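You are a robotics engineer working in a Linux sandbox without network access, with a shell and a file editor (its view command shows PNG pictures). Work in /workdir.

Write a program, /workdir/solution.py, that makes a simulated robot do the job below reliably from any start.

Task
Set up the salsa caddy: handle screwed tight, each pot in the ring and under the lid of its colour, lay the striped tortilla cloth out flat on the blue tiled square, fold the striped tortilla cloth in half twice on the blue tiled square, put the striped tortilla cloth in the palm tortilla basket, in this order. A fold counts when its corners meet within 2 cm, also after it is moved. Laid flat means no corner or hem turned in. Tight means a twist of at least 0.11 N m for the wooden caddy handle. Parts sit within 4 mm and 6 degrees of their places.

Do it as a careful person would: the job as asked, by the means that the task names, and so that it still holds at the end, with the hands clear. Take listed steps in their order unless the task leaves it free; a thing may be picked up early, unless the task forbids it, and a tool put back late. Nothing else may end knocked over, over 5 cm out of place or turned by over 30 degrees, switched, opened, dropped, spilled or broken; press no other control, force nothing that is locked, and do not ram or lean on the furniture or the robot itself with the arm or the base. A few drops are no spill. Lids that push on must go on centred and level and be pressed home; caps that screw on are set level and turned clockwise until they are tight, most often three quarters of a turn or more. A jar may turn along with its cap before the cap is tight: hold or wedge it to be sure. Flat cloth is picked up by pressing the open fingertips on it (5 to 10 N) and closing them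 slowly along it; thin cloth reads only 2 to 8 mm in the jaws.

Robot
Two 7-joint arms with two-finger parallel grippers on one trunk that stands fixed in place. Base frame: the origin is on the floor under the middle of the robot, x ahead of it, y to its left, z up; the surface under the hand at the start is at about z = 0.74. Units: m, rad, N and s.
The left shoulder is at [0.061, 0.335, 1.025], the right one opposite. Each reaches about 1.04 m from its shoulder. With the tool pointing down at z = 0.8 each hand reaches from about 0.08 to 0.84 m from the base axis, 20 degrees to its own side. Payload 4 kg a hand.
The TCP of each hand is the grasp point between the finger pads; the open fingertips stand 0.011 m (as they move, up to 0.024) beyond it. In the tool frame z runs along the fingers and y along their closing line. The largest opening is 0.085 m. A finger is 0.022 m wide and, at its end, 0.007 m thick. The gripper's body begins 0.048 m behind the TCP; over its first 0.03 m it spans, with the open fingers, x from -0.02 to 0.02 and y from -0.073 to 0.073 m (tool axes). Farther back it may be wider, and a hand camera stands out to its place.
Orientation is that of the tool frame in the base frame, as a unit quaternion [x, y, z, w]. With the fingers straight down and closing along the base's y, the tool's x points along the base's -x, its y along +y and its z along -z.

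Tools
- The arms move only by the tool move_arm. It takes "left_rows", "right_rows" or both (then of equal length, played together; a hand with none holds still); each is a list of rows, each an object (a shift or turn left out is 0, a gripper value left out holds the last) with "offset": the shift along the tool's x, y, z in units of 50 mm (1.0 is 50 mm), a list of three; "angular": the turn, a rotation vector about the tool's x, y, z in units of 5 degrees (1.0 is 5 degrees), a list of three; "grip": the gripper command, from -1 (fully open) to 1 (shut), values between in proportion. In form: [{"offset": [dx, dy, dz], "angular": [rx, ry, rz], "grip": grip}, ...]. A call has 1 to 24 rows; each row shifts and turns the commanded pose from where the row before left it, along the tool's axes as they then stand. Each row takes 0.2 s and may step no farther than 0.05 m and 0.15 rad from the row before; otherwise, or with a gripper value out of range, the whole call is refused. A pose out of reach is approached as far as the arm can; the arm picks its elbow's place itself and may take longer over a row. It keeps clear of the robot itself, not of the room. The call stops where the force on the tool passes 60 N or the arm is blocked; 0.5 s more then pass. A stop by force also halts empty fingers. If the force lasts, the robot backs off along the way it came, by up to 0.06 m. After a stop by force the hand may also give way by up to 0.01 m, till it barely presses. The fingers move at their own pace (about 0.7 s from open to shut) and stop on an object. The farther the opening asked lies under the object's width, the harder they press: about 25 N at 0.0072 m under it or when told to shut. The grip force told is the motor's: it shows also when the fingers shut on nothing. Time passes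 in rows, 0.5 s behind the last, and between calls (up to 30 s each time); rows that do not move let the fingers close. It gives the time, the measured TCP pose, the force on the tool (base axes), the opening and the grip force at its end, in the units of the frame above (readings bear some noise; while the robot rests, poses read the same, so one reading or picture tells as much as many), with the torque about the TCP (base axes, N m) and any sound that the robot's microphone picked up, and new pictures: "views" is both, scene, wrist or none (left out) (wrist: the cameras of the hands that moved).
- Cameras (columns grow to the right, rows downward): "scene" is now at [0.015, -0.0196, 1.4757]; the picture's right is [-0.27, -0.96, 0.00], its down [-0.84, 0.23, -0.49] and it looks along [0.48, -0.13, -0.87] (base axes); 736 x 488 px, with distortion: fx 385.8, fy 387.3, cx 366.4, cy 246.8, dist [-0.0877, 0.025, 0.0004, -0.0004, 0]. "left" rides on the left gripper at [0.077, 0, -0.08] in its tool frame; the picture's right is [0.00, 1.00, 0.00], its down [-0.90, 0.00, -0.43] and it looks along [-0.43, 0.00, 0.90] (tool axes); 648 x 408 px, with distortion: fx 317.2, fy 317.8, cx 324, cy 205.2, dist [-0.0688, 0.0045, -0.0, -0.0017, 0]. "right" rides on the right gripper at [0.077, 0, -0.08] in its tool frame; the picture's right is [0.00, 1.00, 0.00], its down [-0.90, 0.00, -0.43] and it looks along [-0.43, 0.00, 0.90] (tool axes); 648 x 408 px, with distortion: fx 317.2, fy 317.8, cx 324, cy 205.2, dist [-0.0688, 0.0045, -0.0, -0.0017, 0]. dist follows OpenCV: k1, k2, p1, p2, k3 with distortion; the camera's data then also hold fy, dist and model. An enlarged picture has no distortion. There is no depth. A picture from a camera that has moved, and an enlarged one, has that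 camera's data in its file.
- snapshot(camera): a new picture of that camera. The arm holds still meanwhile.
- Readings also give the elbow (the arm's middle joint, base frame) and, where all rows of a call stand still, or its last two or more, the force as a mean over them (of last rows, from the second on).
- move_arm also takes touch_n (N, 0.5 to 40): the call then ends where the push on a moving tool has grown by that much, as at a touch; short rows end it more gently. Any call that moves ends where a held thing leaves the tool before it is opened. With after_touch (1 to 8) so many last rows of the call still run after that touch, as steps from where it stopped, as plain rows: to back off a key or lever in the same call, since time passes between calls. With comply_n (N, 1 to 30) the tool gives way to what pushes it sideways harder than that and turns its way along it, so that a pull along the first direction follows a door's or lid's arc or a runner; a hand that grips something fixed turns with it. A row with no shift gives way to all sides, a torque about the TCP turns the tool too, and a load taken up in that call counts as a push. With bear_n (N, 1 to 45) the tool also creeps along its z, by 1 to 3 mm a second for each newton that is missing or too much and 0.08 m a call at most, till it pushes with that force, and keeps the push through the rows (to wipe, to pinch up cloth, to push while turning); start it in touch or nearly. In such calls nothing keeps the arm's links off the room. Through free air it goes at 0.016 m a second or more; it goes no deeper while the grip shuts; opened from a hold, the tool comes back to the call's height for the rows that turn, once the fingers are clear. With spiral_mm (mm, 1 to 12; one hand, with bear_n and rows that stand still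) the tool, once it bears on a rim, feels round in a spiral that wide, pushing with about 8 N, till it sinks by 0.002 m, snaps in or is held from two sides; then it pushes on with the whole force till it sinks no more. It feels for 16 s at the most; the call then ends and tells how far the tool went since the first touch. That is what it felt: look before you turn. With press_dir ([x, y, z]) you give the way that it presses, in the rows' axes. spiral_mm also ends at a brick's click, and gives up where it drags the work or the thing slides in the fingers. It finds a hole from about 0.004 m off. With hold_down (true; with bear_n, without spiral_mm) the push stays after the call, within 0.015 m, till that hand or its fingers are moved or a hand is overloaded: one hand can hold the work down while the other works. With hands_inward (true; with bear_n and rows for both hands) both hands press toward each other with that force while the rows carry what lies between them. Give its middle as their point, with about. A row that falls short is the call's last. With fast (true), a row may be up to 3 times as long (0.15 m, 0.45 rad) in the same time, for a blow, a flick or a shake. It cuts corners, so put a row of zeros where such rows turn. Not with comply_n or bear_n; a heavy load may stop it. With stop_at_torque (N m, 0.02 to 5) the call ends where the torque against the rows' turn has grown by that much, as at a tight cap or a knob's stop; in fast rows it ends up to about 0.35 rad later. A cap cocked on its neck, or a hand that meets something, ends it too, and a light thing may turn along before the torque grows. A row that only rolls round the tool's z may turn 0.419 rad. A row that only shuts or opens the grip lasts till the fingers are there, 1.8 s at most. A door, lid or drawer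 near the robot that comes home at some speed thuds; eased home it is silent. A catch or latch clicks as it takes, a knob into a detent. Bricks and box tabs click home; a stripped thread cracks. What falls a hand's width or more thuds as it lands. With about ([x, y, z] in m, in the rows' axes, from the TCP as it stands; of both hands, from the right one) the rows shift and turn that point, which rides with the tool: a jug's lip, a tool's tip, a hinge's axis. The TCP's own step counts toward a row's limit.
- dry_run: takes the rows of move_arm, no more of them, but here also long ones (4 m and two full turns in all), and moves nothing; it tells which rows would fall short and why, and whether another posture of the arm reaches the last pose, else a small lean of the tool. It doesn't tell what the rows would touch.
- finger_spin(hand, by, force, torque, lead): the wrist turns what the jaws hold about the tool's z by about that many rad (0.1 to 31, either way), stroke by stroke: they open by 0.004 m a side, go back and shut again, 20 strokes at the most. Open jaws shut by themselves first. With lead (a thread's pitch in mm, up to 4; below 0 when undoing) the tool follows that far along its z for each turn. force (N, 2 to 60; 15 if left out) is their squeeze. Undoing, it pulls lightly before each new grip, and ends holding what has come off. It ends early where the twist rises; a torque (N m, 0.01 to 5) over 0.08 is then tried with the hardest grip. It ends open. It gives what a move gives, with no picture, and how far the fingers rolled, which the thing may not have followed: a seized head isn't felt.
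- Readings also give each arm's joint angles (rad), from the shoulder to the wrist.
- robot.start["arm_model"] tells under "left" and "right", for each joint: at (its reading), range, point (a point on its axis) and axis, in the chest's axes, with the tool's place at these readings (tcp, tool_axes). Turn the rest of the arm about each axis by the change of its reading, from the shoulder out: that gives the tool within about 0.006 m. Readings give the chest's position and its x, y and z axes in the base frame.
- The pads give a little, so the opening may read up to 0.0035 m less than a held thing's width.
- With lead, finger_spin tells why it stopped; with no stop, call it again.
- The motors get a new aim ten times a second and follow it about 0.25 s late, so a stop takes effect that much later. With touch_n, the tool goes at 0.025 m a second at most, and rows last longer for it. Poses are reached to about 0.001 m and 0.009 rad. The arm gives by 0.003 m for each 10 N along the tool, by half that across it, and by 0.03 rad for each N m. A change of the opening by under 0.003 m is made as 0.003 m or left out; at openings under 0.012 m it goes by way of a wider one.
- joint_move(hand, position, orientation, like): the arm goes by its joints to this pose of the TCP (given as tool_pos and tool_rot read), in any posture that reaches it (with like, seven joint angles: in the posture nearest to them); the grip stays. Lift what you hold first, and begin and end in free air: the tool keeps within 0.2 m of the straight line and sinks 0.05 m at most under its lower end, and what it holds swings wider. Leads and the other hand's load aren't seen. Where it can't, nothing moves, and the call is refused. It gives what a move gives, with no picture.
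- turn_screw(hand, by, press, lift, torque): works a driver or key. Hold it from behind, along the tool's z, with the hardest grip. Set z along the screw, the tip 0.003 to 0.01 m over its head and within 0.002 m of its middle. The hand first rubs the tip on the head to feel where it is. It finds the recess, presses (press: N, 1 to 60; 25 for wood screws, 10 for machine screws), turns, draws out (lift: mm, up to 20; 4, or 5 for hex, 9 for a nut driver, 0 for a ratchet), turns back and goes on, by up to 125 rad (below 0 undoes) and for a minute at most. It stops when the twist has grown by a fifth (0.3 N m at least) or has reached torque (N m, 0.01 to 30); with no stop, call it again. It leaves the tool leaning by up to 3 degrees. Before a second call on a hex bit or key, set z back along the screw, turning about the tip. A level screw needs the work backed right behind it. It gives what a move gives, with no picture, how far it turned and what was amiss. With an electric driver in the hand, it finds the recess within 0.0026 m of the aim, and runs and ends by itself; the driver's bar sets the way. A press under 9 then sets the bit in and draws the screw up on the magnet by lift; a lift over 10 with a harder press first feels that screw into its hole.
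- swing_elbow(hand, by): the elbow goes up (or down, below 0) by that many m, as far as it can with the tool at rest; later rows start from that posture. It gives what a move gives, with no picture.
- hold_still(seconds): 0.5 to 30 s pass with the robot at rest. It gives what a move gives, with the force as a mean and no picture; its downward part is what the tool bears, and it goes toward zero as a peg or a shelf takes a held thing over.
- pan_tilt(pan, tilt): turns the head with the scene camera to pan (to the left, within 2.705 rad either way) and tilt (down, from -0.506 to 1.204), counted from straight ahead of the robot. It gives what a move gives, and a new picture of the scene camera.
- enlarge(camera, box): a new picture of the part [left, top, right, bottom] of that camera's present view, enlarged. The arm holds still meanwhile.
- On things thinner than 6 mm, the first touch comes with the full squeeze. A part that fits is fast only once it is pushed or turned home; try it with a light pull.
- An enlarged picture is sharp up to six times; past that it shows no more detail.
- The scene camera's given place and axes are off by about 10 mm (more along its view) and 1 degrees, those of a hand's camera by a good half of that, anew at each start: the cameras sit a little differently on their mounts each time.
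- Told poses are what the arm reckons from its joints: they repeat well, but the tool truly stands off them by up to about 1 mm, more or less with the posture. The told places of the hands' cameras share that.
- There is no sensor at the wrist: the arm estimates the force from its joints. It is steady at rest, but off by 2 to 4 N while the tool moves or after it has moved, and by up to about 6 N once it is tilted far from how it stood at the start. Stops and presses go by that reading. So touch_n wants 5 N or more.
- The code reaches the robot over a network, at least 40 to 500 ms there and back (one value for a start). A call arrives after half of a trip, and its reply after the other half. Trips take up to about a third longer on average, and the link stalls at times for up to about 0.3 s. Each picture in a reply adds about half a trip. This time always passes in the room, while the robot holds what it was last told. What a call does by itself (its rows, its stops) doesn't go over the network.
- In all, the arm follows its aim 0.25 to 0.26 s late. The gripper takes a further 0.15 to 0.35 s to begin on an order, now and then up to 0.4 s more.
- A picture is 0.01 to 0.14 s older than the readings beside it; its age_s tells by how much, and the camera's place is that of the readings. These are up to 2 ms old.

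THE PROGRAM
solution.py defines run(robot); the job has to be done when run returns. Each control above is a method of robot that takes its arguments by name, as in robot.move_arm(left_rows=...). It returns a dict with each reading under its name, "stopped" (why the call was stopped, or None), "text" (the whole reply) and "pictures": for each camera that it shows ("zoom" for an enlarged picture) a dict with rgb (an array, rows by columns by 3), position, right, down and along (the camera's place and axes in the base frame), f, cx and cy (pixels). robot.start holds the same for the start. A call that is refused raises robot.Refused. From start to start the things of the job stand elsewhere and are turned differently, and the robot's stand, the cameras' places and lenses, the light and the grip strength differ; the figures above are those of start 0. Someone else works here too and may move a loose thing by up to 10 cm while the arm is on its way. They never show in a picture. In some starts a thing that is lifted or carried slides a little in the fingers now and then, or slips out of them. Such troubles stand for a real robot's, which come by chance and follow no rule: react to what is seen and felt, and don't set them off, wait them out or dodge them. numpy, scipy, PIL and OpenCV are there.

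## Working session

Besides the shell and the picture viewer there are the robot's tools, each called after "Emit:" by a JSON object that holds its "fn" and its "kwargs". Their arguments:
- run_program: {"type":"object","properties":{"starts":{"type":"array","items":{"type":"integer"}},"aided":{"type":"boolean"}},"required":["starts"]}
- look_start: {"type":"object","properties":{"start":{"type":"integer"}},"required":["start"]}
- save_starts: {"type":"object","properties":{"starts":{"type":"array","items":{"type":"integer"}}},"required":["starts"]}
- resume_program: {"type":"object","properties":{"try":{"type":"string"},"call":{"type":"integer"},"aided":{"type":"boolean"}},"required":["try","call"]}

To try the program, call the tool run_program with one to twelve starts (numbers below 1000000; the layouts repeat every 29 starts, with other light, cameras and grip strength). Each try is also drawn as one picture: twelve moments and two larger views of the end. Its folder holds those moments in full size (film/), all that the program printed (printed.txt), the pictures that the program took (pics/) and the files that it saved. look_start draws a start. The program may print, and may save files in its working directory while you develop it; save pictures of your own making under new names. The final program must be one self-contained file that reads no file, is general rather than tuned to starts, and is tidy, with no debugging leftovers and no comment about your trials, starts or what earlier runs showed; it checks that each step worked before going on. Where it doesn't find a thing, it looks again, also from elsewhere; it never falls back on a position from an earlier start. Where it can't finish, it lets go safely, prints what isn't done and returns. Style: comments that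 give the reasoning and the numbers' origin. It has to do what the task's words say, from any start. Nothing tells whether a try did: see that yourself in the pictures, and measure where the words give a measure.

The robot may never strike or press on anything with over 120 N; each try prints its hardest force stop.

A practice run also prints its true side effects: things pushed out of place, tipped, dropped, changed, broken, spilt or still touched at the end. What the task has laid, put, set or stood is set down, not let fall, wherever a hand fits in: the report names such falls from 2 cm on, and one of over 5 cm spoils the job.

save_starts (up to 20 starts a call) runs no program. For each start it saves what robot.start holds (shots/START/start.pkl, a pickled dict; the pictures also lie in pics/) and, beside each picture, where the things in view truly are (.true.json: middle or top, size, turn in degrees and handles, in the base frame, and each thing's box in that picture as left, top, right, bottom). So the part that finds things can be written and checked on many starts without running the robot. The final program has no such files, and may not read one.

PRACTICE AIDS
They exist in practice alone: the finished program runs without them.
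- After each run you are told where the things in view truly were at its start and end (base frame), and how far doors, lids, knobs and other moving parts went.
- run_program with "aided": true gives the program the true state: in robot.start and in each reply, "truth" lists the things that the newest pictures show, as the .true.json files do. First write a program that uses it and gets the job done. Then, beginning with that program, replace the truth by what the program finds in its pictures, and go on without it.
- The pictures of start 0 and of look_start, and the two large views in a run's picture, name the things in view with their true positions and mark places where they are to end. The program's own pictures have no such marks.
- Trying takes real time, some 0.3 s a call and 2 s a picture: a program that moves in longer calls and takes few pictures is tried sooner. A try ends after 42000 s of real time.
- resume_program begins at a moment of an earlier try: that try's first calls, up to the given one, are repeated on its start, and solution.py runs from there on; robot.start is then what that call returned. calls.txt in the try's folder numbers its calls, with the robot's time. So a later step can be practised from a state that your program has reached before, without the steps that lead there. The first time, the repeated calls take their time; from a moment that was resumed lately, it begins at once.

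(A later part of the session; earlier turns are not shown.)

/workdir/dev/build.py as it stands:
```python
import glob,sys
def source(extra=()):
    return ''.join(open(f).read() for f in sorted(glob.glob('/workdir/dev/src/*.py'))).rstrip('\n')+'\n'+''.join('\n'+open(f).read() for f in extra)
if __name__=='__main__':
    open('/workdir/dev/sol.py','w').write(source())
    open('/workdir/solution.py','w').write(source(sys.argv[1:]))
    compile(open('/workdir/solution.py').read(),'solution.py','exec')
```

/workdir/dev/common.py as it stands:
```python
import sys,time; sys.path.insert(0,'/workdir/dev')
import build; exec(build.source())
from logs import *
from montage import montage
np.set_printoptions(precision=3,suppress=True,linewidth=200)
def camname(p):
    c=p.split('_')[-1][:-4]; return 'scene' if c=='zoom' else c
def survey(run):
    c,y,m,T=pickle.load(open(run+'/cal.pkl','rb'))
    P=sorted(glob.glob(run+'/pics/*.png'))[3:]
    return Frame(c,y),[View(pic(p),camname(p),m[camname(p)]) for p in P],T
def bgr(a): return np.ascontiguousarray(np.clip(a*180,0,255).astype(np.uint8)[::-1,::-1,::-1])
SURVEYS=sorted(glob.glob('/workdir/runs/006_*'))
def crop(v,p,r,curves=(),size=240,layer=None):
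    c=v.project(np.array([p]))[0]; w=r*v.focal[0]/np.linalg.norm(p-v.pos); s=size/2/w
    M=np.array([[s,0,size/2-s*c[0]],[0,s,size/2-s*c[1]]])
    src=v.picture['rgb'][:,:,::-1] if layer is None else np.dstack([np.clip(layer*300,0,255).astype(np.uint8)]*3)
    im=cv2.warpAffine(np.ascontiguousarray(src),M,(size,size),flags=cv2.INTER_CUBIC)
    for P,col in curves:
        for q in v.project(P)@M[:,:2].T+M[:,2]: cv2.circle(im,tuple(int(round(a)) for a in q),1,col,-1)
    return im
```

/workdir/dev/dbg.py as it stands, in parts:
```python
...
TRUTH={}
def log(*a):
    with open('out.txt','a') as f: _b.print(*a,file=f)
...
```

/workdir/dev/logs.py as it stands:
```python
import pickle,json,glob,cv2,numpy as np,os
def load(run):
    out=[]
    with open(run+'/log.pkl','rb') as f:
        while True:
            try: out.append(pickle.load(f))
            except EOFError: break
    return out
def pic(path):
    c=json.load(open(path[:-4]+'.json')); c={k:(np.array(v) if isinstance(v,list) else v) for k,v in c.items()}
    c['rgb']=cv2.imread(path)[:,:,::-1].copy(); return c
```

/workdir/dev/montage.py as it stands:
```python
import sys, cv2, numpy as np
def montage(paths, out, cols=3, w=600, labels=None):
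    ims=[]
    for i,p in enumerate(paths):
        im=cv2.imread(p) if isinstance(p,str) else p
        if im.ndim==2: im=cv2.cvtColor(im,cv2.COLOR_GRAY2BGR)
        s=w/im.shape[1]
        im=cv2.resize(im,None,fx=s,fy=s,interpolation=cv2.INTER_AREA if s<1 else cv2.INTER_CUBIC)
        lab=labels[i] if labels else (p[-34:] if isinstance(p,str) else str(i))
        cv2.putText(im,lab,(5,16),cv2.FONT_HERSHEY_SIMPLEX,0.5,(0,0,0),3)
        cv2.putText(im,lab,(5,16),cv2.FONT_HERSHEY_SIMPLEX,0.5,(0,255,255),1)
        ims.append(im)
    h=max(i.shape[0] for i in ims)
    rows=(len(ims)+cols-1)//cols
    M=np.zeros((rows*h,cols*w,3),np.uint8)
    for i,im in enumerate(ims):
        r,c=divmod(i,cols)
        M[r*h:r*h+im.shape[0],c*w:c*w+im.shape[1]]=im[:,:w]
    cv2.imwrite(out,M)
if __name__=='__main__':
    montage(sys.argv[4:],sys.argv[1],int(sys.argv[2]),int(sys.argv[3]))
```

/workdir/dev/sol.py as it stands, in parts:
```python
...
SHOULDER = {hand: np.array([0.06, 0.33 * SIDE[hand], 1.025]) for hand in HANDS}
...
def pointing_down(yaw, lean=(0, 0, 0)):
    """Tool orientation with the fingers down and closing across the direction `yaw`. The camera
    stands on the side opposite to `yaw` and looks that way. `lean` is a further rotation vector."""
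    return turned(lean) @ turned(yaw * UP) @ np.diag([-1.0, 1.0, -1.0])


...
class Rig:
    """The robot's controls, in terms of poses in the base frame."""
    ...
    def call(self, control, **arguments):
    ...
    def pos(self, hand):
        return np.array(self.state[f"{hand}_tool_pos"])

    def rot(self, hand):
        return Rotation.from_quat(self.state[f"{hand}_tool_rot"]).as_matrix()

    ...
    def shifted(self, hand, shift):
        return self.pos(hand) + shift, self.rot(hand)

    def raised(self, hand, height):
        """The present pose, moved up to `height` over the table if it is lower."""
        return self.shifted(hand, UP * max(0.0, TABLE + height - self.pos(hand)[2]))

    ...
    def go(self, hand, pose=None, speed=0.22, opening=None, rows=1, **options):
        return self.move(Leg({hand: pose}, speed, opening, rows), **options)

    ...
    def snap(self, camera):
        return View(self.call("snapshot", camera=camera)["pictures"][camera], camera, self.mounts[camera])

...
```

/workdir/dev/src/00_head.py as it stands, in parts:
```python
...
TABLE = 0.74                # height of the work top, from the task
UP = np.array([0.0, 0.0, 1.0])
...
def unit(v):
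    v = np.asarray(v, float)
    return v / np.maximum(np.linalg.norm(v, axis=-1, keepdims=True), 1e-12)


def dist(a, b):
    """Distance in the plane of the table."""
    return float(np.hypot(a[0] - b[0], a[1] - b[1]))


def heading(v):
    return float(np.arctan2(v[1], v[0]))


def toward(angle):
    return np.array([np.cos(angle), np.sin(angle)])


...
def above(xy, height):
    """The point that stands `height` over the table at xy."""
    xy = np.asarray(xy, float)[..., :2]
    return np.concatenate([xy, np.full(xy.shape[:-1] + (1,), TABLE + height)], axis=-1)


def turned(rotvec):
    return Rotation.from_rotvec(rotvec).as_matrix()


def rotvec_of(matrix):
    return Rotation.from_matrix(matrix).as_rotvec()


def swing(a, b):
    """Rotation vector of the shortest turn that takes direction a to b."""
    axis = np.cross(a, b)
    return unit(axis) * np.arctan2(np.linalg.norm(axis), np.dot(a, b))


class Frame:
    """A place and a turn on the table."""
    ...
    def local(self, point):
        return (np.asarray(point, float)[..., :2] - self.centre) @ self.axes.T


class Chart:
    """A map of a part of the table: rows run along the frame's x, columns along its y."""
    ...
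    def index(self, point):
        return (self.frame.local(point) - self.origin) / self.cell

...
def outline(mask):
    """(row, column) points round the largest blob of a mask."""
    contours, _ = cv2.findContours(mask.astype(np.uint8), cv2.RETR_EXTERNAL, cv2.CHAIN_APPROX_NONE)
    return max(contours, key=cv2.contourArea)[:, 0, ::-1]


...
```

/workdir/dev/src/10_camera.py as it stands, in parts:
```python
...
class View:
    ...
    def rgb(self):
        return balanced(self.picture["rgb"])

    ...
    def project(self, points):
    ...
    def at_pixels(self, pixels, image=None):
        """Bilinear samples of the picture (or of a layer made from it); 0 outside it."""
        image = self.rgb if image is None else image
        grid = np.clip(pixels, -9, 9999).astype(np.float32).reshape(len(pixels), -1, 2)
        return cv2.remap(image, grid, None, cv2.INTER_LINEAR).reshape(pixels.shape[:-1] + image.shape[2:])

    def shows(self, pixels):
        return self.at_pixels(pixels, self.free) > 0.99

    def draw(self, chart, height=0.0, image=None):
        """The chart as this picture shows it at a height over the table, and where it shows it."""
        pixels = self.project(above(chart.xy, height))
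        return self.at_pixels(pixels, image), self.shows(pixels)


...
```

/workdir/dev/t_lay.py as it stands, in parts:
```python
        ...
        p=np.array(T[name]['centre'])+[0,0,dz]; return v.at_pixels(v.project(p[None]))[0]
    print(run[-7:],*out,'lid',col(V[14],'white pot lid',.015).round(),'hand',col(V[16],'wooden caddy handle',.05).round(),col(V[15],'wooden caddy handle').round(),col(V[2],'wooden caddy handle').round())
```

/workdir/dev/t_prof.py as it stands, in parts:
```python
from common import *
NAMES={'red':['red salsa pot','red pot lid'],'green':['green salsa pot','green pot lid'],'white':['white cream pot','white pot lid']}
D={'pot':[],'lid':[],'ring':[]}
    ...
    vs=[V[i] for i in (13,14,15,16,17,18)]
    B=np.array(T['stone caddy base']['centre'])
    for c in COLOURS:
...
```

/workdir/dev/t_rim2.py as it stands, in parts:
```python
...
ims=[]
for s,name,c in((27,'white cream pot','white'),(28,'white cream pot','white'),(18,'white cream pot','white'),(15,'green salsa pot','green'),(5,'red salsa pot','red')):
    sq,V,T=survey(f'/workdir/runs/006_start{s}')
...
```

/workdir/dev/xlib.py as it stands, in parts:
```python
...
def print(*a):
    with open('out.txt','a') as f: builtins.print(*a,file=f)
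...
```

View /workdir/view/m1.png

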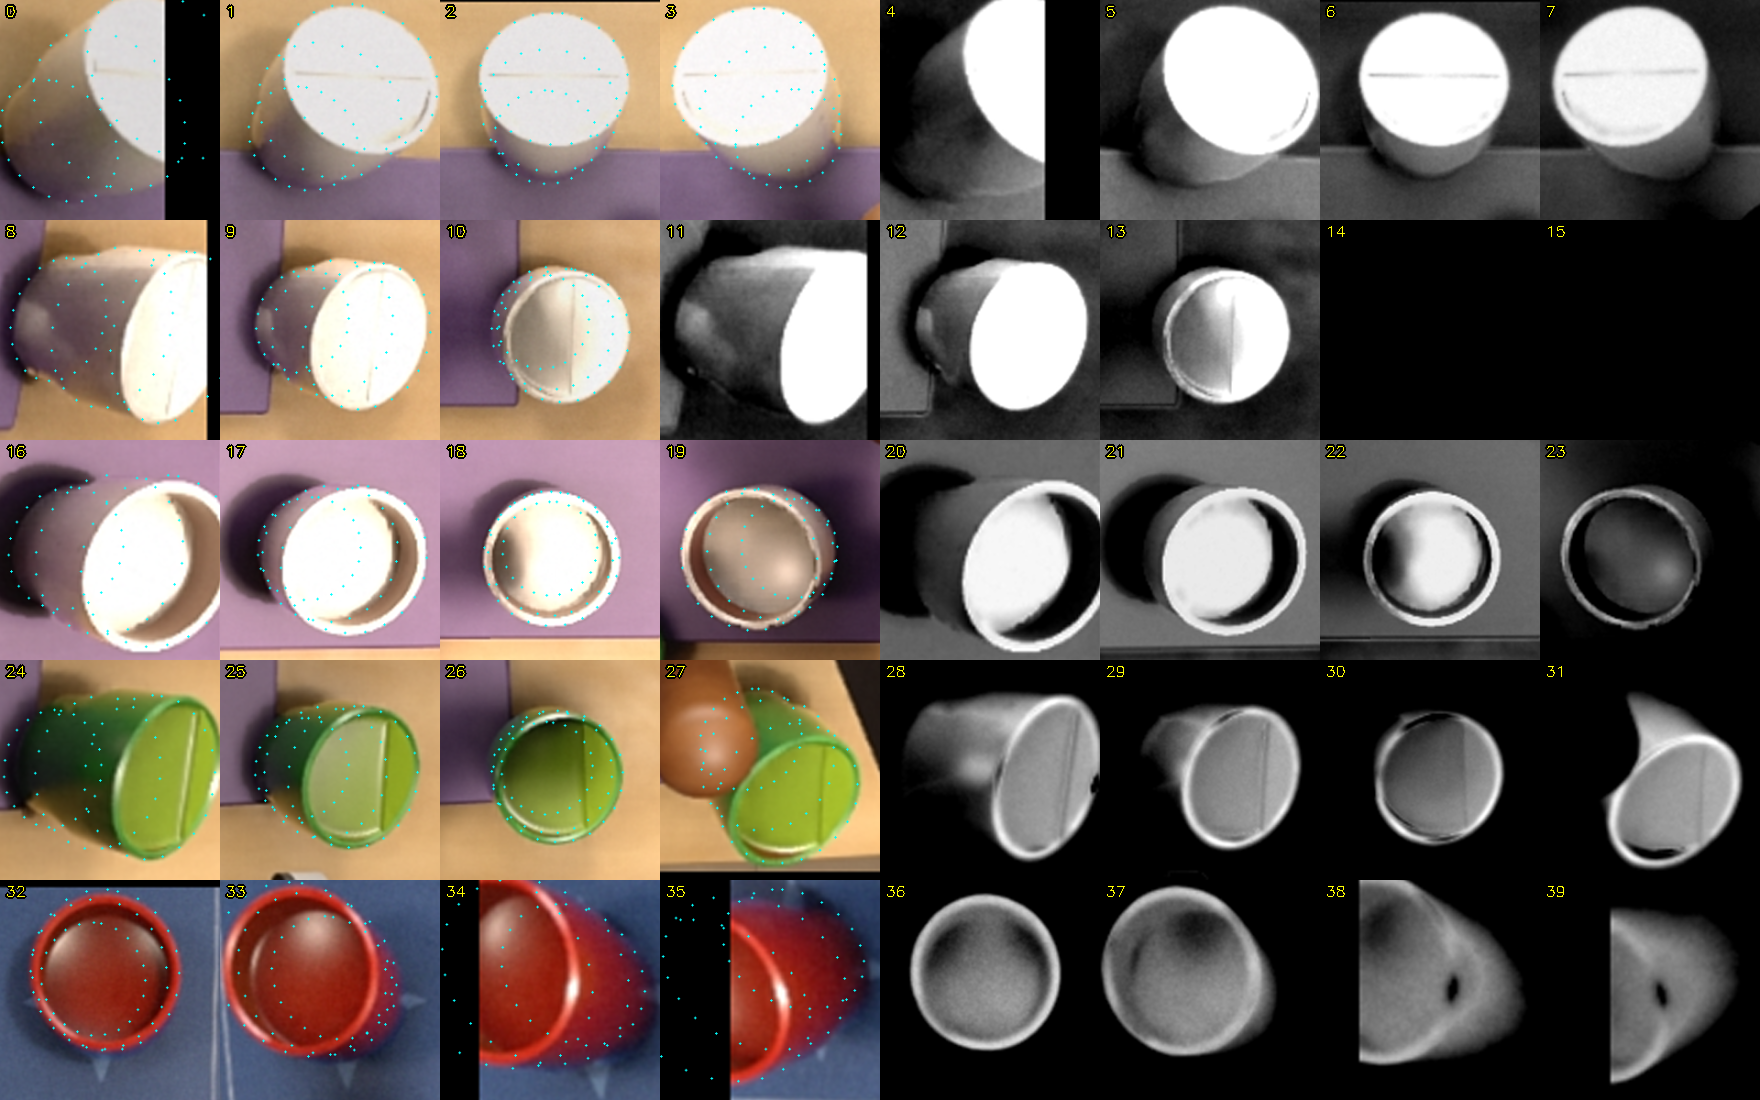

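```bash
cd /workdir/dev && cat > src/30_parts.py <<'E'
# ---------------------------------------------------------------- seeing the caddy's parts

COLOURS = ("red", "green", "white")
RIM = 0.029                 # pots, lids and rings all have a rim of this radius, to 1 mm
# The circles (radius, height over the foot) that outline each part, measured in pictures. Of pots
# and rings only the top edge counts: their glazed walls mirror the table and have no clear outline.
PROFILE = {"pot": [(0.0286, 0.042)],
           "lid": [(0.0293, 0.008), (0.0293, 0.006), (0.007, 0.03)],
           "ring": [(0.0297, 0.012)],
           "handle": [(0.014, 0.0), (0.014, 0.112), (0.011, 0.12), (0.005, 0.124)]}
PLATE = 0.018               # thickness of the stone base
BASE_RADIUS = 0.098
RING_CIRCLE = 0.0643        # from the stud to the middle of each ring
BOARD = 0.008               # thickness of the prep board
UPRIGHT = (0.01, 0.01, 30, 1, 1)        # trust in a guess whose height and tilt are known


def tint(rgb, colour):
    """How strongly each pixel has a part's colour: 0.25 to 0.8 on the part, 0 on the table."""
    red, green, blue = np.moveaxis(rgb, -1, 0)
    if colour == "red":
        strength = red - np.maximum(green, blue) - np.abs(green - blue)
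    elif colour == "green":
        strength = 2 * (green - np.maximum(0.85 * red, 1.2 * blue))
    elif colour == "white":
        strength = rgb.min(axis=-1) - 0.7 * np.ptp(rgb, axis=-1) - 0.15
    else:       # brown: redder than the table, however dark, but yellower or darker than the red glaze
        redder = np.clip((0.75 * red - green) / (red + 0.1) * 6, 0, 0.7)
        strength = redder * np.clip((0.25 - tint(rgb, "red")) * 8, 0, 1) * (blue < green + 0.25 * (red - green))
    return np.maximum(strength, 0)


class Part:
    """A turned part: the middle of its foot and its axis. `support` is the share of its outline
    that the pictures bore out."""

    def __init__(self, kind, colour, foot, axis=UP, support=0.0):
        self.kind, self.colour, self.support = kind, colour, support
        self.foot, self.axis = np.array(foot, float), np.array(axis, float)

    def __str__(self):
        return f"{self.colour} {self.kind}"

    @property
    def tilt(self):
        return np.linalg.norm(swing(UP, self.axis))

    def at(self, height):
        return self.foot + height * self.axis

    def points(self):
        circle = OUTWARD @ turned(swing(UP, self.axis))[:, :2].T
        return np.concatenate([self.at(height) + radius * circle for radius, height in PROFILE[self.kind]])

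    def layer(self, view):
        """A picture in which this part is bright against what lies round it."""
        layer = tint(view.rgb, self.colour)
        if self.kind == "pot" and self.colour != "white":
            # Red salsa may reach the brim of either pot, and highlights on the brim have no colour.
            layer = np.maximum(layer, tint(view.rgb, "red")) + view.rgb[..., COLOURS.index(self.colour)] / 2
        return layer


OUTWARD = toward(np.arange(60) * 2 * np.pi / 60).T


def edges_near(view, layer, points, reach):
    """For each outward direction in the picture: which of the points lies farthest that way,
    the pixel within `reach` of it where the layer falls most steeply, and that pixel's weight
    (NaN where it can't be seen)."""
    pixels = view.project(points)
    farthest = np.argmax(pixels @ OUTWARD.T, axis=0)
    steps = np.arange(-reach - 1.5, reach + 1.6, 0.25)
    probes = pixels[farthest, None] + steps[:, None] * OUTWARD[:, None]
    fall = -ndimage.gaussian_filter1d(view.at_pixels(probes, layer), 3.5, axis=1, order=1, mode="nearest")
    best = (np.arange(len(OUTWARD)), np.argmax(fall * np.exp(-0.5 * (steps / reach) ** 4), axis=1))
    weight = np.where(view.shows(probes).all(axis=1), np.clip(fall[best] / 0.015, 0, 1), np.nan)
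    return farthest, probes[best], weight


def fit_part(views, guess, reaches=(0.007, 0.004, 0.003, 0.002), trust=(0.01, 0.01, 0.01, 0.002, 0.002)):
    """Fit a part's place and tilt to its outline in the views, searching ever closer. `trust`
    weighs the guess's x, y, z and two tilts against one point of the outline."""
    views = [view for view in views if view.shows(view.project(guess.points())).mean() > 0.4]
    if not views:
        return Part(guess.kind, guess.colour, guess.foot, guess.axis)
    layers = [guess.layer(view) for view in views]
    scales = [np.linalg.norm(guess.foot - view.pos) / view.focal[0] for view in views]      # m a pixel

    def part_of(x):
        return Part(guess.kind, guess.colour, x[:3], unit([x[3], x[4], 1]))

    def misfit(x):
        points = part_of(x).points()
        return np.concatenate([np.sum((view.project(points[farthest]) - found) * OUTWARD, axis=1) * scale
                               for view, scale, (farthest, found, _) in zip(views, scales, edges)])

    def robust_misfit(x):
        capped = np.tanh(misfit(x) * 3 / reach) * reach / 3
        return np.concatenate([np.nan_to_num(weight) * capped, (x - start) * trust])

    start = x = np.concatenate([guess.foot, guess.axis[:2] / guess.axis[2]])
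    for reach in reaches:
        edges = [edges_near(view, layer, part_of(x).points(), reach / scale)
                 for view, layer, scale in zip(views, layers, scales)]
        weight = np.concatenate([edge[2] for edge in edges])
        x = least_squares(robust_misfit, x, x_scale=[1, 1, 1, 30, 30], ftol=1e-3, method="lm").x
    part = part_of(x)
    part.support = np.nansum(weight * (np.abs(misfit(x)) < 0.001)) / max(np.isfinite(weight).sum(), 40)
    return part


def sweep(views, chart, colour, heights):
    """For each height, the mean over the views of a colour's strength on the chart."""
    layers = [tint(view.rgb, colour) for view in views]
    for height in heights:
        drawn = [view.draw(chart, height, layer) for view, layer in zip(views, layers)]
        count = sum(seen.astype(np.float32) for _, seen in drawn)
        yield sum(layer * seen for layer, seen in drawn) / np.maximum(count, 1.5)


def find_rims(views, chart, colour):
    """Centres of the rims of one colour on a chart, the clearest first. A rim stands still from
    view to view, and so stays sharp in their mean, only in the plane of its own height."""
    reach = int(RIM / chart.cell) + 4
    radius = np.hypot(*np.mgrid[-reach:reach + 1, -reach:reach + 1]) * chart.cell
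    inner, outer = np.abs(radius - RIM + 0.002) < 0.002, np.abs(radius - RIM - 0.0035) < 0.0025
    kernel = np.float32(inner / inner.sum() - outer / outer.sum())
    heights = np.arange(0.008, 0.07, 0.008)
    scores = [cv2.filter2D(np.minimum(mean, 0.6), -1, kernel) for mean in sweep(views, chart, colour, heights)]
    level, score = np.argmax(scores, axis=0), np.max(scores, axis=0)
    rims = []
    while len(rims) < 4 and score.max() > 0.1:      # true rims score 0.14 to 0.55
        peak = np.unravel_index(np.argmax(score), score.shape)
        rims.append(above(chart.xy[peak], heights[level[peak]]))
        score[np.linalg.norm(chart.xy - chart.xy[peak], axis=-1) < 1.7 * RIM] = 0
    return rims


def fit_loose(views, kind, colour, rim):
    """The pot or lid that has this rim. It may lean on the board's edge, so leaning guesses are
    tried too unless the level one fits well."""
    best = None
    for lean in [(0, 0), *0.3 * OUTWARD[::10]]:
        axis = unit([*lean, 1])
        part = fit_part(views, Part(kind, colour, rim - PROFILE[kind][0][1] * axis, axis))
        best = part if best is None or part.support > best.support else best
        if best.support > 0.8:
            break
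    return best


def find_handle(views, chart):
    """The upright handle: the one place that is brown at every height, from every side."""
    score = np.mean(list(sweep(views, chart, "brown", (0.03, 0.06, 0.09, 0.12))), axis=0)
    score = cv2.GaussianBlur(score, (0, 0), 0.004 / chart.cell)
    return fit_part(views, Part("handle", "brown", above(chart.xy[np.unravel_index(np.argmax(score), score.shape)], BOARD)),
                    (0.012, 0.007, 0.004, 0.003, 0.002), (0.01, 0.01, 0.01, 1, 1))


class Base:
    """The stone base, known by its three rings: {colour: Part}."""

    def __init__(self, rings):
        self.rings = rings
        self.centre = np.mean([ring.foot[:2] for ring in rings.values()], axis=0)
        self.misfit = max(abs(dist(ring.foot, self.centre) - RING_CIRCLE) for ring in rings.values())


def find_base(views, rims):
    """The three rims, one of each colour, that lie evenly round a middle."""
    bases = [Base({colour: Part("ring", colour, above(rim, PLATE)) for colour, rim in zip(COLOURS, three)})
             for three in itertools.product(*(rims[colour] for colour in COLOURS))]
    fitted = [Base({colour: fit_part(views, ring, trust=UPRIGHT) for colour, ring in base.rings.items()})
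              for base in bases if base.misfit < 0.012]
    return max(fitted, key=lambda base: min(ring.support for ring in base.rings.values()), default=None)


E
cat > t_rim.py <<'E'
from common import *
NAMES={'red':['red salsa pot','red pot lid'],'green':['green salsa pot','green pot lid'],'white':['white cream pot','white pot lid']}
ims=[]
for run in SURVEYS:
    sq,V,T=survey(run); t=time.time()
    vs=[V[i] for i in (13,14,15,16,17,18,19)]
    ch=Chart(sq,(-.25,.3),(-.62,.02),0.0025)
    rims={c:find_rims(vs,ch,c) for c in COLOURS}
    o=[]
    for c in COLOURS:
        n=NAMES[c][0]; r=min(rims[c],key=lambda r:dist(T[n]['centre'],r)); p=fit_loose(vs,'pot',c,r)
        o.append(f"{len(rims[c])} h{(r[2]-TABLE)*1e3:.0f} s{p.support:.2f} e{((p.at(.021)-T[n]['centre'])*1e3).round(1)} t{np.degrees(p.tilt):.0f}/{T[n]['tilt']}")
    b=find_base(vs,rims); h=find_handle(vs,ch)
    print(run[-2:],' | '.join(o).replace('  ',' '),'B',((b.centre-T['stone caddy base']['centre'][:2])*1e3).round(1),round(b.misfit*1e3,1),round(min(r.support for r in b.rings.values()),2),'H',((h.at(.062)-T['wooden caddy handle']['centre'])*1e3).round(1),round(h.support,2))
    if len(ims)<24:
        for i in (15,16): ims+=[crop(V[i],h.at(.08),.045,[(h.points()[::3],(255,255,0))]),crop(V[i],h.at(.08),.045,layer=h.layer(V[i]))]
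print(time.time()-t)
montage(ims,'/workdir/view/m1.png',8,220)
E
python3 t_rim.py
```

```text
11 3 h40 s1.00 e[-0.7 0.6 0. ] t1/0 | 3 h48 s0.94 e[-0.9 0.6 -0.9] t1/0 | 3 h48 s0.93 e[-0.3 0.9 0.2] t1/0 B [-1.5  1.3] 1.1 0.73 H [-0.7  1.3  1.4] 0.69
15 3 h48 s0.86 e[ 0.4 1.2 -0.7] t1/0 | 3 h40 s0.91 e[1.6 2.1 0.7] t16/15 | 3 h48 s0.93 e[1.7 1.7 0.2] t1/0 B [0.6 1.8] 1.2 0.77 H [1.4 1.7 0.8] 0.77
16 3 h48 s0.81 e[-0.5 -0.7 -0.2] t1/0 | 3 h48 s0.91 e[-0.2 -0.8 -0.7] t2/0 | 3 h48 s0.84 e[ 0.1 -0.6 0.2] t1/0 B [-0.4 -0.3] 0.9 0.89 H [ 0.1 -0.3  0.9] 0.79
18 3 h40 s0.74 e[-0.3 0.6 -0.4] t13/13 | 3 h48 s0.86 e[-0.5 -0.2 -1. ] t1/0 | 3 h48 s0.78 e[-0.  0.9 -1. ] t1/0 B [-0.5  0.5] 0.7 0.69 H [-0.5  0.7  1.5] 0.87
t2 3 h40 s0.98 e[ 0. -0.1 -0.1] t0/0 | 3 h48 s0.89 e[-0.7 -0.5 -0.1] t1/0 | 3 h48 s0.98 e[-0.1 -0.2 0.8] t1/0 B [-0.5 -0.1] 0.9 0.79 H [-0.4  0.6  1.8] 0.68
24 4 h40 s0.99 e[-0.7 -1.3 -0.1] t14/14 | 3 h48 s0.76 e[-0.6 -0.7 1. ] t21/24 | 4 h48 s1.00 e[ 0.2 -0.5 0.3] t1/0 B [-0.4  0.8] 0.4 0.83 H [-0.2  0.1  1.4] 0.85
25 3 h40 s1.00 e[ 0.3 -0.2 -0.9] t0/0 | 3 h48 s0.96 e[-0.3 -0.4 -1.4] t2/0 | 3 h48 s0.96 e[ 0.3 -0.3 -0.5] t1/0 B [-0.3  0.1] 1.0 0.87 H [ 0.2 -0.   0.6] 0.81
27 3 h48 s0.79 e[-0.5 0.7 -0.6] t2/0 | 3 h48 s0.75 e[-0.4 1. -1.2] t1/0 | 3 h40 s0.84 e[ 0.5 0.4 -0.4] t18/18 B [-0.   0.8] 0.9 0.78 H [0.3 1.  0.2] 0.85
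28 3 h48 s0.98 e[ 0.6 0.3 -0.9] t1/0 | 3 h48 s0.97 e[ 0.7 0.1 -1.7] t0/0 | 3 h48 s0.92 e[ 1. -0.2 -0.3] t16/16 B [0.3 0.7] 0.6 0.79 H [0.5 0.3 0.8] 0.78
t5 3 h40 s0.84 e[ 1.  0.9 -0.9] t1/0 | 3 h48 s0.72 e[ 0.6 1. -1.1] t1/0 | 3 h48 s0.77 e[ 1.2 1.2 -0.5] t1/0 B [-0.4  1.4] 0.8 0.77 H [1.  1.5 1.9] 0.65
t7 3 h40 s0.90 e[ 0.1 -0.4 -0.9] t11/12 | 3 h48 s0.97 e[ 0.5 0.1 -1.3] t0/0 | 3 h48 s0.99 e[-0.1 0.1 -0.7] t0/0 B [0.3 0.1] 0.7 0.85 H [ 0.9 -0.1  1.6] 0.79
t8 3 h40 s0.92 e[-0.2 0.9 -1.5] t15/15 | 3 h48 s0.88 e[ 0.4 0.5 -1.1] t2/0 | 3 h48 s0.97 e[1.2 0.5 0. ] t1/0 B [0.4 2.1] 0.8 0.66 H [1.2 0.8 0.4] 0.8
1.6845855712890625
```

View /workdir/view/m1.png

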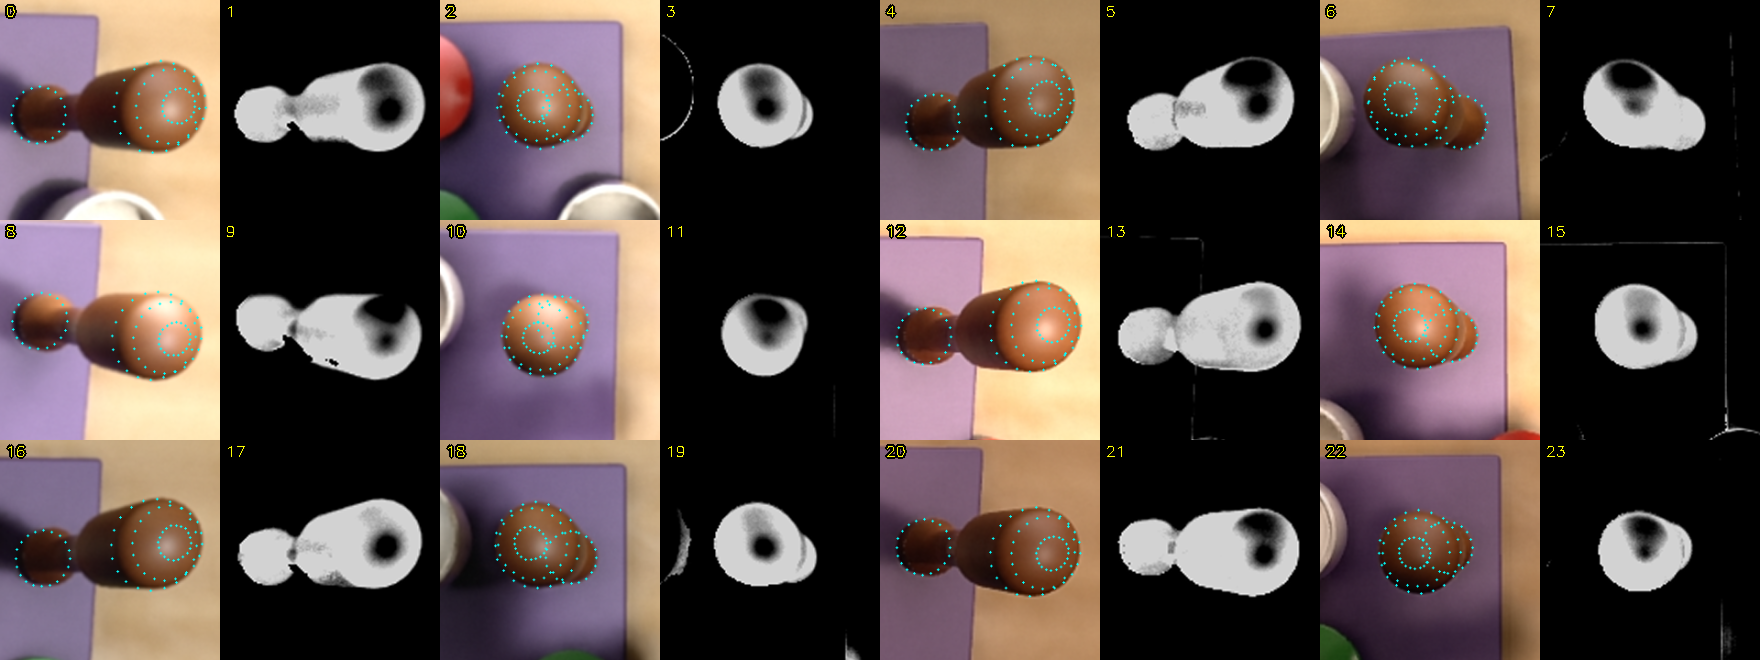

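```bash
cd /workdir/dev && cat > t_b.py <<'E'
from common import *
for run in SURVEYS[:4]:
    sq,V,T=survey(run); vs=V[17:21]; B=T['stone caddy base']
    ch=Chart(Frame(B['centre']),(-.12,.12),(-.12,.12),0.0025)
    b=find_base(vs,{c:find_rims(vs,ch,c) for c in COLOURS})
    print([round((np.degrees(heading(r.foot[:2]-b.centre))-B['yaw'])%360) for r in b.rings.values()])
for s in range(29):
    T={}
    for f in glob.glob(f'/workdir/shots/{s}/pics/*.true.json'):
        for t in json.load(open(f))['things']: T[t['name']]=t
    B=T['stone caddy base']; c=np.array(B['centre'][:2]); sq=np.array(T['blue tiled square']['top'][:2])
    R=[c+.0643*toward(np.radians(B['yaw']+a)) for a in (0,120,240)]
    far=max(dist(r,SHOULDER['right']) for r in R)
    near=min(dist(c,t['centre']) for n,t in T.items() if 'pot' in n or 'handle' in n)
    L=T.get('caddy leaflet'); 
    lf=Frame(L['centre'],np.radians(L['yaw']+90)).local(c) if L else np.zeros(2)
    print(s,'sq',sq,'rel',((c-sq)*1e3).round(),'far %.3f'%far,'nearest part %.3f'%near,'overlap %.0f'%((c[1]-sq[1]+.098+.175)*1e3),'leaflet',(lf*1e3).round(), L and L['yaw'], L and ((L['centre'][:2]-sq)*1e3).round())
E
python3 t_b.py
```

```text
[90, 210, 330]
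[90, 210, 330]
[90, 210, 330]
[90, 210, 330]
0 sq [ 0.415 -0.12 ] rel [ 148. -288.] far 0.572 nearest part 0.200 overlap -15 leaflet [-223. -269.] -94.0 [389. -35.]
1 sq [0.465 0.03 ] rel [ 139. -311.] far 0.610 nearest part 0.186 overlap -38 leaflet [0. 0.] None None
2 sq [0.565 0.03 ] rel [ 115. -230.] far 0.696 nearest part 0.187 overlap 43 leaflet [0. 0.] None None
3 sq [ 0.515 -0.02 ] rel [ 134. -328.] far 0.647 nearest part 0.184 overlap -55 leaflet [0. 0.] None None
4 sq [0.565 0.03 ] rel [ 108. -292.] far 0.677 nearest part 0.160 overlap -19 leaflet [0. 0.] None None
5 sq [ 0.615 -0.02 ] rel [ 130. -309.] far 0.739 nearest part 0.171 overlap -36 leaflet [0. 0.] None None
6 sq [ 0.465 -0.02 ] rel [ 138. -280.] far 0.585 nearest part 0.205 overlap -7 leaflet [-241. -196.] -98.0 [ 404. -119.]
7 sq [0.515 0.03 ] rel [ 120. -300.] far 0.637 nearest part 0.151 overlap -27 leaflet [0. 0.] None None
8 sq [0.465 0.03 ] rel [ 172. -398.] far 0.642 nearest part 0.222 overlap -125 leaflet [-258. -411.] -84.0 [386.  38.]
9 sq [0.565 0.03 ] rel [ 124. -249.] far 0.689 nearest part 0.174 overlap 24 leaflet [0. 0.] None None
10 sq [ 0.415 -0.07 ] rel [ 145. -246.] far 0.564 nearest part 0.210 overlap 27 leaflet [-272.  -86.] -81.0 [ 400. -119.]
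11 sq [0.565 0.03 ] rel [ 125. -349.] far 0.681 nearest part 0.176 overlap -76 leaflet [0. 0.] None None
12 sq [ 0.415 -0.07 ] rel [ 133. -400.] far 0.563 nearest part 0.183 overlap -127 leaflet [-137. -450.] -105.0 [382.  -1.]
13 sq [ 0.415 -0.07 ] rel [ 137. -265.] far 0.550 nearest part 0.202 overlap 8 leaflet [-255. -269.] -93.0 [406. -10.]
14 sq [0.415 0.03 ] rel [ 144. -250.] far 0.570 nearest part 0.199 overlap 23 leaflet [-262. -145.] -90.0 [ 406. -105.]
15 sq [0.565 0.03 ] rel [ 117. -249.] far 0.684 nearest part 0.174 overlap 24 leaflet [0. 0.] None None
16 sq [0.465 0.08 ] rel [ 120. -300.] far 0.598 nearest part 0.182 overlap -27 leaflet [0. 0.] None None
17 sq [ 0.415 -0.12 ] rel [ 131. -254.] far 0.524 nearest part 0.165 overlap 19 leaflet [-293. -136.] -81.0 [399. -74.]
18 sq [ 0.515 -0.07 ] rel [ 143. -288.] far 0.657 nearest part 0.161 overlap -15 leaflet [-237. -122.] -91.0 [ 382. -170.]
19 sq [0.415 0.03 ] rel [ 140. -288.] far 0.558 nearest part 0.171 overlap -15 leaflet [0. 0.] None None
20 sq [0.465 0.03 ] rel [ 137. -387.] far 0.599 nearest part 0.174 overlap -114 leaflet [-229. -225.] -91.0 [ 370. -166.]
21 sq [ 0.415 -0.12 ] rel [ 149. -334.] far 0.581 nearest part 0.200 overlap -61 leaflet [-260. -244.] -86.0 [391. -72.]
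22 sq [ 0.465 -0.02 ] rel [ 127. -324.] far 0.594 nearest part 0.177 overlap -51 leaflet [0. 0.] None None
23 sq [0.465 0.03 ] rel [ 120. -300.] far 0.588 nearest part 0.147 overlap -27 leaflet [-263. -341.] -88.0 [371.  50.]
24 sq [0.465 0.03 ] rel [ 138. -408.] far 0.607 nearest part 0.201 overlap -135 leaflet [-197. -409.] -97.0 [383. -26.]
25 sq [ 0.515 -0.02 ] rel [ 137. -388.] far 0.653 nearest part 0.187 overlap -115 leaflet [0. 0.] None None
26 sq [ 0.415 -0.02 ] rel [ 123. -280.] far 0.536 nearest part 0.156 overlap -7 leaflet [-221. -322.] -99.0 [392.   3.]
27 sq [0.565 0.13 ] rel [ 115. -202.] far 0.717 nearest part 0.170 overlap 71 leaflet [0. 0.] None None
28 sq [0.515 0.03 ] rel [ 120. -300.] far 0.637 nearest part 0.164 overlap -27 leaflet [0. 0.] None None
```

```bash
cd /workdir/dev && cat > y2.py <<'E'
def run(robot):
    rig=Rig(robot); T=TRUTH; h='right'
    def tr():
        rig.snap(h); log('   ',T['wooden caddy handle']['yaw'],T['stone caddy base']['yaw'],T['stone caddy base']['centre'],T['wooden caddy handle']['centre'])
    rig.go(h,opening=0); rig.call('hold_still',seconds=.5); tr()
    for i in range(8):
        rig.call('move_arm',right_rows=[{'angular':[0,0,.1]}]*3+[{}]*2); tr()
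    rig.go(h,opening=.045); tr(); rig.go(h,opening=0)
    rig.call('move_arm',right_rows=[{'angular':[0,0,.1]}]*24,stop_at_torque=.2); tr()
    rig.go(h,opening=.045); tr(); rig.go(h,opening=0)
    rig.go(h,rig.shifted(h,[0,0,.007]),.02); tr()
    rig.go(h,rig.shifted(h,[0,-.08,0]),.05); tr()
    rig.go(h,rig.shifted(h,[0,0,-.007]),.02); tr()
    rig.go(h,opening=.06); rig.go(h,rig.raised(h,.25)); tr()
    rng=np.random.default_rng(0); p0=rig.pos(h)
    for i in range(14):
        p=p0+rng.normal(size=3)*(.02 if i<7 else .002); rig.go(h,(p,pointing_down(np.pi))); log('ERR',(rig.pos(h)-p)*1e3,rotvec_of(rig.rot(h)@pointing_down(np.pi).T)*1e3)
E
python3 build.py dbg.py y2.py; tail -6 ../runs/007_start3/calls.txt
```

```text
31 169.5 s snapshot
32 197.5 s finger_spin
33 197.6 s snapshot
34 199.0 s move_arm
35 200.1 s move_arm
36 200.2 s enlarge
```

Emit:
{"fn": "resume_program", "kwargs": {"try": "007_start3", "call": 32, "aided": true}}

```text
start 3: the program ran to its end; ended at 257 s after 50 calls; force stops 0; side effects: none; picture: runs/008_start3/film.png
truly, at the start (base frame, m): stone caddy base middle [0.649, -0.348, 0.756], turned 90.0 degrees; red salsa pot middle [0.471, -0.078, 0.761], turned 161.0 degrees; red pot lid middle [0.385, -0.339, 0.763], turned -90.0 degrees; green salsa pot middle [0.465, -0.339, 0.769], turned -90.0 degrees; green pot lid middle [0.359, -0.446, 0.763], turned 170.0 degrees; white cream pot middle [0.465, -0.417, 0.769], turned -90.0 degrees; white pot lid middle [0.385, -0.261, 0.763], turned -90.0 degrees; wooden caddy handle middle [0.455, -0.495, 0.81], turned -90.0 degrees; striped tortilla cloth middle [0.701, 0.341, 0.756], its own corners [[0.821, 0.386, 0.741], [0.744, 0.399, 0.747], [0.66,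 0.312, 0.741], [0.761, 0.293, 0.741]], 24% lying open; blue tiled square top [0.515, -0.02, 0.74], turned 90.0 degrees; tortilla basket top [0.445, 0.29, 0.745], turned -88.0 degrees; purple prep board middle [0.425, -0.375, 0.744], turned -90.0 degrees; palm tortilla basket middle [0.445, 0.29, 0.76], turned -88.0 degrees
truly, at the end (base frame, m): stone caddy base middle [0.653, -0.416, 0.756], turned 90.0 degrees; red salsa pot middle [0.471, -0.078, 0.761], turned 161.0 degrees; red pot lid middle [0.385, -0.339, 0.763], turned -90.0 degrees; green salsa pot middle [0.465, -0.339, 0.769], turned -90.0 degrees; green pot lid middle [0.359, -0.446, 0.763], turned 170.0 degrees; white cream pot middle [0.465, -0.417, 0.769], turned -90.0 degrees; white pot lid middle [0.385, -0.261, 0.763], turned -90.0 degrees; wooden caddy handle middle [0.653, -0.416, 0.82], turned 133.0 degrees; striped tortilla cloth middle [0.701, 0.341, 0.756], its own corners [[0.821, 0.386, 0.741], [0.744, 0.399, 0.747], [0.66, 0.312, 0.741], [0.761, 0.293, 0.741]], 24% lying open; blue tiled square top [0.515, -0.02, 0.74], turned 90.0 degrees; tortilla basket top [0.445, 0.29, 0.745], turned -88.0 degrees; purple prep board middle [0.425, -0.375, 0.744], turned -90.0 degrees; palm tortilla basket middle [0.445, 0.29, 0.76], turned -88.0 degrees; caddy leaflet middle [0.905, -0.088, 0.873], turned -77.0 degrees
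```

```bash
cd /workdir && grep -v snapshot runs/008_start3/out.txt | sed -e 's/q7=.*e=\[[^]]*\]//' -e 's/t=[0-9.]* real=[0-9]*//' | head -36 | cut -c1-200; grep ERR runs/008_start3/out.txt
```

```text
  #1 move_arm   r[1] p=[0.6498, -0.3479, 0.8611] F=[1.6, 0.2, 0.0] Mz=0.14 o=0.0276 g=22.2   
  #2 hold_still  {'seconds': 0.5}  
    132.0 90.0 [0.65, -0.348, 0.756] [0.65, -0.348, 0.82]
  #4 move_arm   r[5] p=[0.6498, -0.3479, 0.8611] F=[1.5, 0.3, -1.3] Mz=0.39 o=0.0276 g=21.4   
    132.0 90.0 [0.65, -0.348, 0.756] [0.65, -0.348, 0.82]
  #6 move_arm   r[5] p=[0.6498, -0.3479, 0.8611] F=[1.6, 1.2, -1.1] Mz=0.45 o=0.0276 g=21.8   
    132.0 90.0 [0.65, -0.348, 0.756] [0.65, -0.348, 0.82]
  #8 move_arm   r[5] p=[0.6498, -0.3478, 0.861] F=[2.0, 0.0, 0.1] Mz=0.43 o=0.0276 g=21.7   
    132.0 90.0 [0.65, -0.348, 0.756] [0.65, -0.348, 0.82]
  #10 move_arm   r[5] p=[0.6497, -0.3477, 0.8609] F=[0.8, -0.8, 0.4] Mz=0.35 o=0.0276 g=22.1   
    132.0 90.0 [0.65, -0.348, 0.756] [0.65, -0.348, 0.82]
  #12 move_arm   r[5] p=[0.6497, -0.3477, 0.8609] F=[0.3, 1.5, -0.4] Mz=0.31 o=0.0281 g=21.9   
    132.0 90.0 [0.65, -0.348, 0.756] [0.65, -0.348, 0.82]
  #14 move_arm   r[5] p=[0.6497, -0.3478, 0.8609] F=[0.5, 3.2, -0.3] Mz=0.35 o=0.0281 g=22.3   
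    132.0 90.0 [0.65, -0.348, 0.756] [0.65, -0.348, 0.82]
  #16 move_arm   r[5] p=[0.6497, -0.3479, 0.8608] F=[1.1, 2.1, -1.2] Mz=0.32 o=0.0281 g=22.2   
    132.0 90.0 [0.65, -0.348, 0.756] [0.65, -0.348, 0.82]
  #18 move_arm   r[5] p=[0.6497, -0.3478, 0.8607] F=[0.5, 2.3, -1.0] Mz=0.35 o=0.0276 g=22.1   
    132.0 90.0 [0.65, -0.348, 0.756] [0.65, -0.348, 0.82]
  #20 move_arm   r[1] p=[0.6497, -0.3478, 0.8607] F=[0.6, 2.1, -0.8] Mz=0.2 o=0.0451 g=0.1   
    132.0 90.0 [0.65, -0.348, 0.756] [0.65, -0.348, 0.82]
  #22 move_arm   r[1] p=[0.6497, -0.3478, 0.8609] F=[0.5, 2.3, -0.5] Mz=0.21 o=0.0276 g=21.4   
  #23 move_arm  {'stop_at_torque': 0.2} r[24] p=[0.6498, -0.3472, 0.8606] F=[0.8, 0.7, 1.7] Mz=0.35 o=0.0276 g=21.8   
    132.0 90.0 [0.65, -0.348, 0.756] [0.65, -0.348, 0.82]
  #25 move_arm   r[1] p=[0.6498, -0.3473, 0.8616] F=[0.8, -0.5, -0.7] Mz=0.12 o=0.0451 g=0.0   
    132.0 90.0 [0.65, -0.348, 0.756] [0.65, -0.348, 0.82]
  #27 move_arm   r[1] p=[0.6498, -0.3474, 0.8619] F=[2.0, 1.4, -0.6] Mz=0.12 o=0.0281 g=21.8   
  #28 move_arm   r[2] p=[0.6491, -0.3477, 0.8618] F=[2.3, 0.4, -11.3] Mz=0.15 o=0.0281 g=21.5   
    132.0 90.0 [0.649, -0.348, 0.756] [0.649, -0.348, 0.82]
  #30 move_arm   r[8] p=[0.6497, -0.4226, 0.8709] F=[-2.7, 7.6, 1.3] Mz=0.15 o=0.0281 g=21.7   
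    133.0 90.0 [0.653, -0.416, 0.756] [0.653, -0.416, 0.82]
  #32 move_arm   r[2] p=[0.6498, -0.4227, 0.8709] F=[-7.4, 8.7, 9.4] Mz=0.13 o=0.0281 g=21.4   
    133.0 90.0 [0.653, -0.416, 0.756] [0.653, -0.416, 0.82]
  #34 move_arm   r[1] p=[0.6499, -0.4226, 0.8712] F=[-0.4, 1.9, 1.3] Mz=0.03 o=0.0604 g=0.1   
  #35 move_arm   r[3] p=[0.6491, -0.4272, 0.9804] F=[0.1, 0.6, -0.2] Mz=-0.05 o=0.0604 g=0.1   
    133.0 90.0 [0.653, -0.416, 0.756] [0.653, -0.416, 0.82]
ERR [ 0.0854  0.6421 -0.3085] [-4.  6.  4.]
ERR [-0.698   0.0134 -0.3319] [6. 2. 2.]
ERR [ 0.52   -0.0416  0.1747] [-4. -4.  0.]
ERR [ 1.1084  0.3655 -0.0265] [-0. -2. -2.]
ERR [-0.8994  0.1758 -0.4818] [-0. -2. -2.]
ERR [ 0.4453 -0.5148  1.026 ] [ 4.  4. -2.]
ERR [-1.0326 -1.2503 -0.8293] [-4. -4. -2.]
ERR [ 0.6671 -0.0696  0.097 ] [2. 4. 6.]
ERR [0.5931 1.312  0.687 ] [ 2.  2. -2.]
ERR [-0.4565 -0.0845 -1.0404] [-2. -6. -2.]
ERR [0.2192 0.3184 0.7185] [ 2.  4. -2.]
ERR [-0.5817 -0.2293 -0.4107] [ 2.  4. -2.]
ERR [0.3077 0.0592 0.332 ] [-2.     -5.9999  7.9999]
ERR [-0.3869 -0.1819  0.1722] [ 2.  4. -2.]
```

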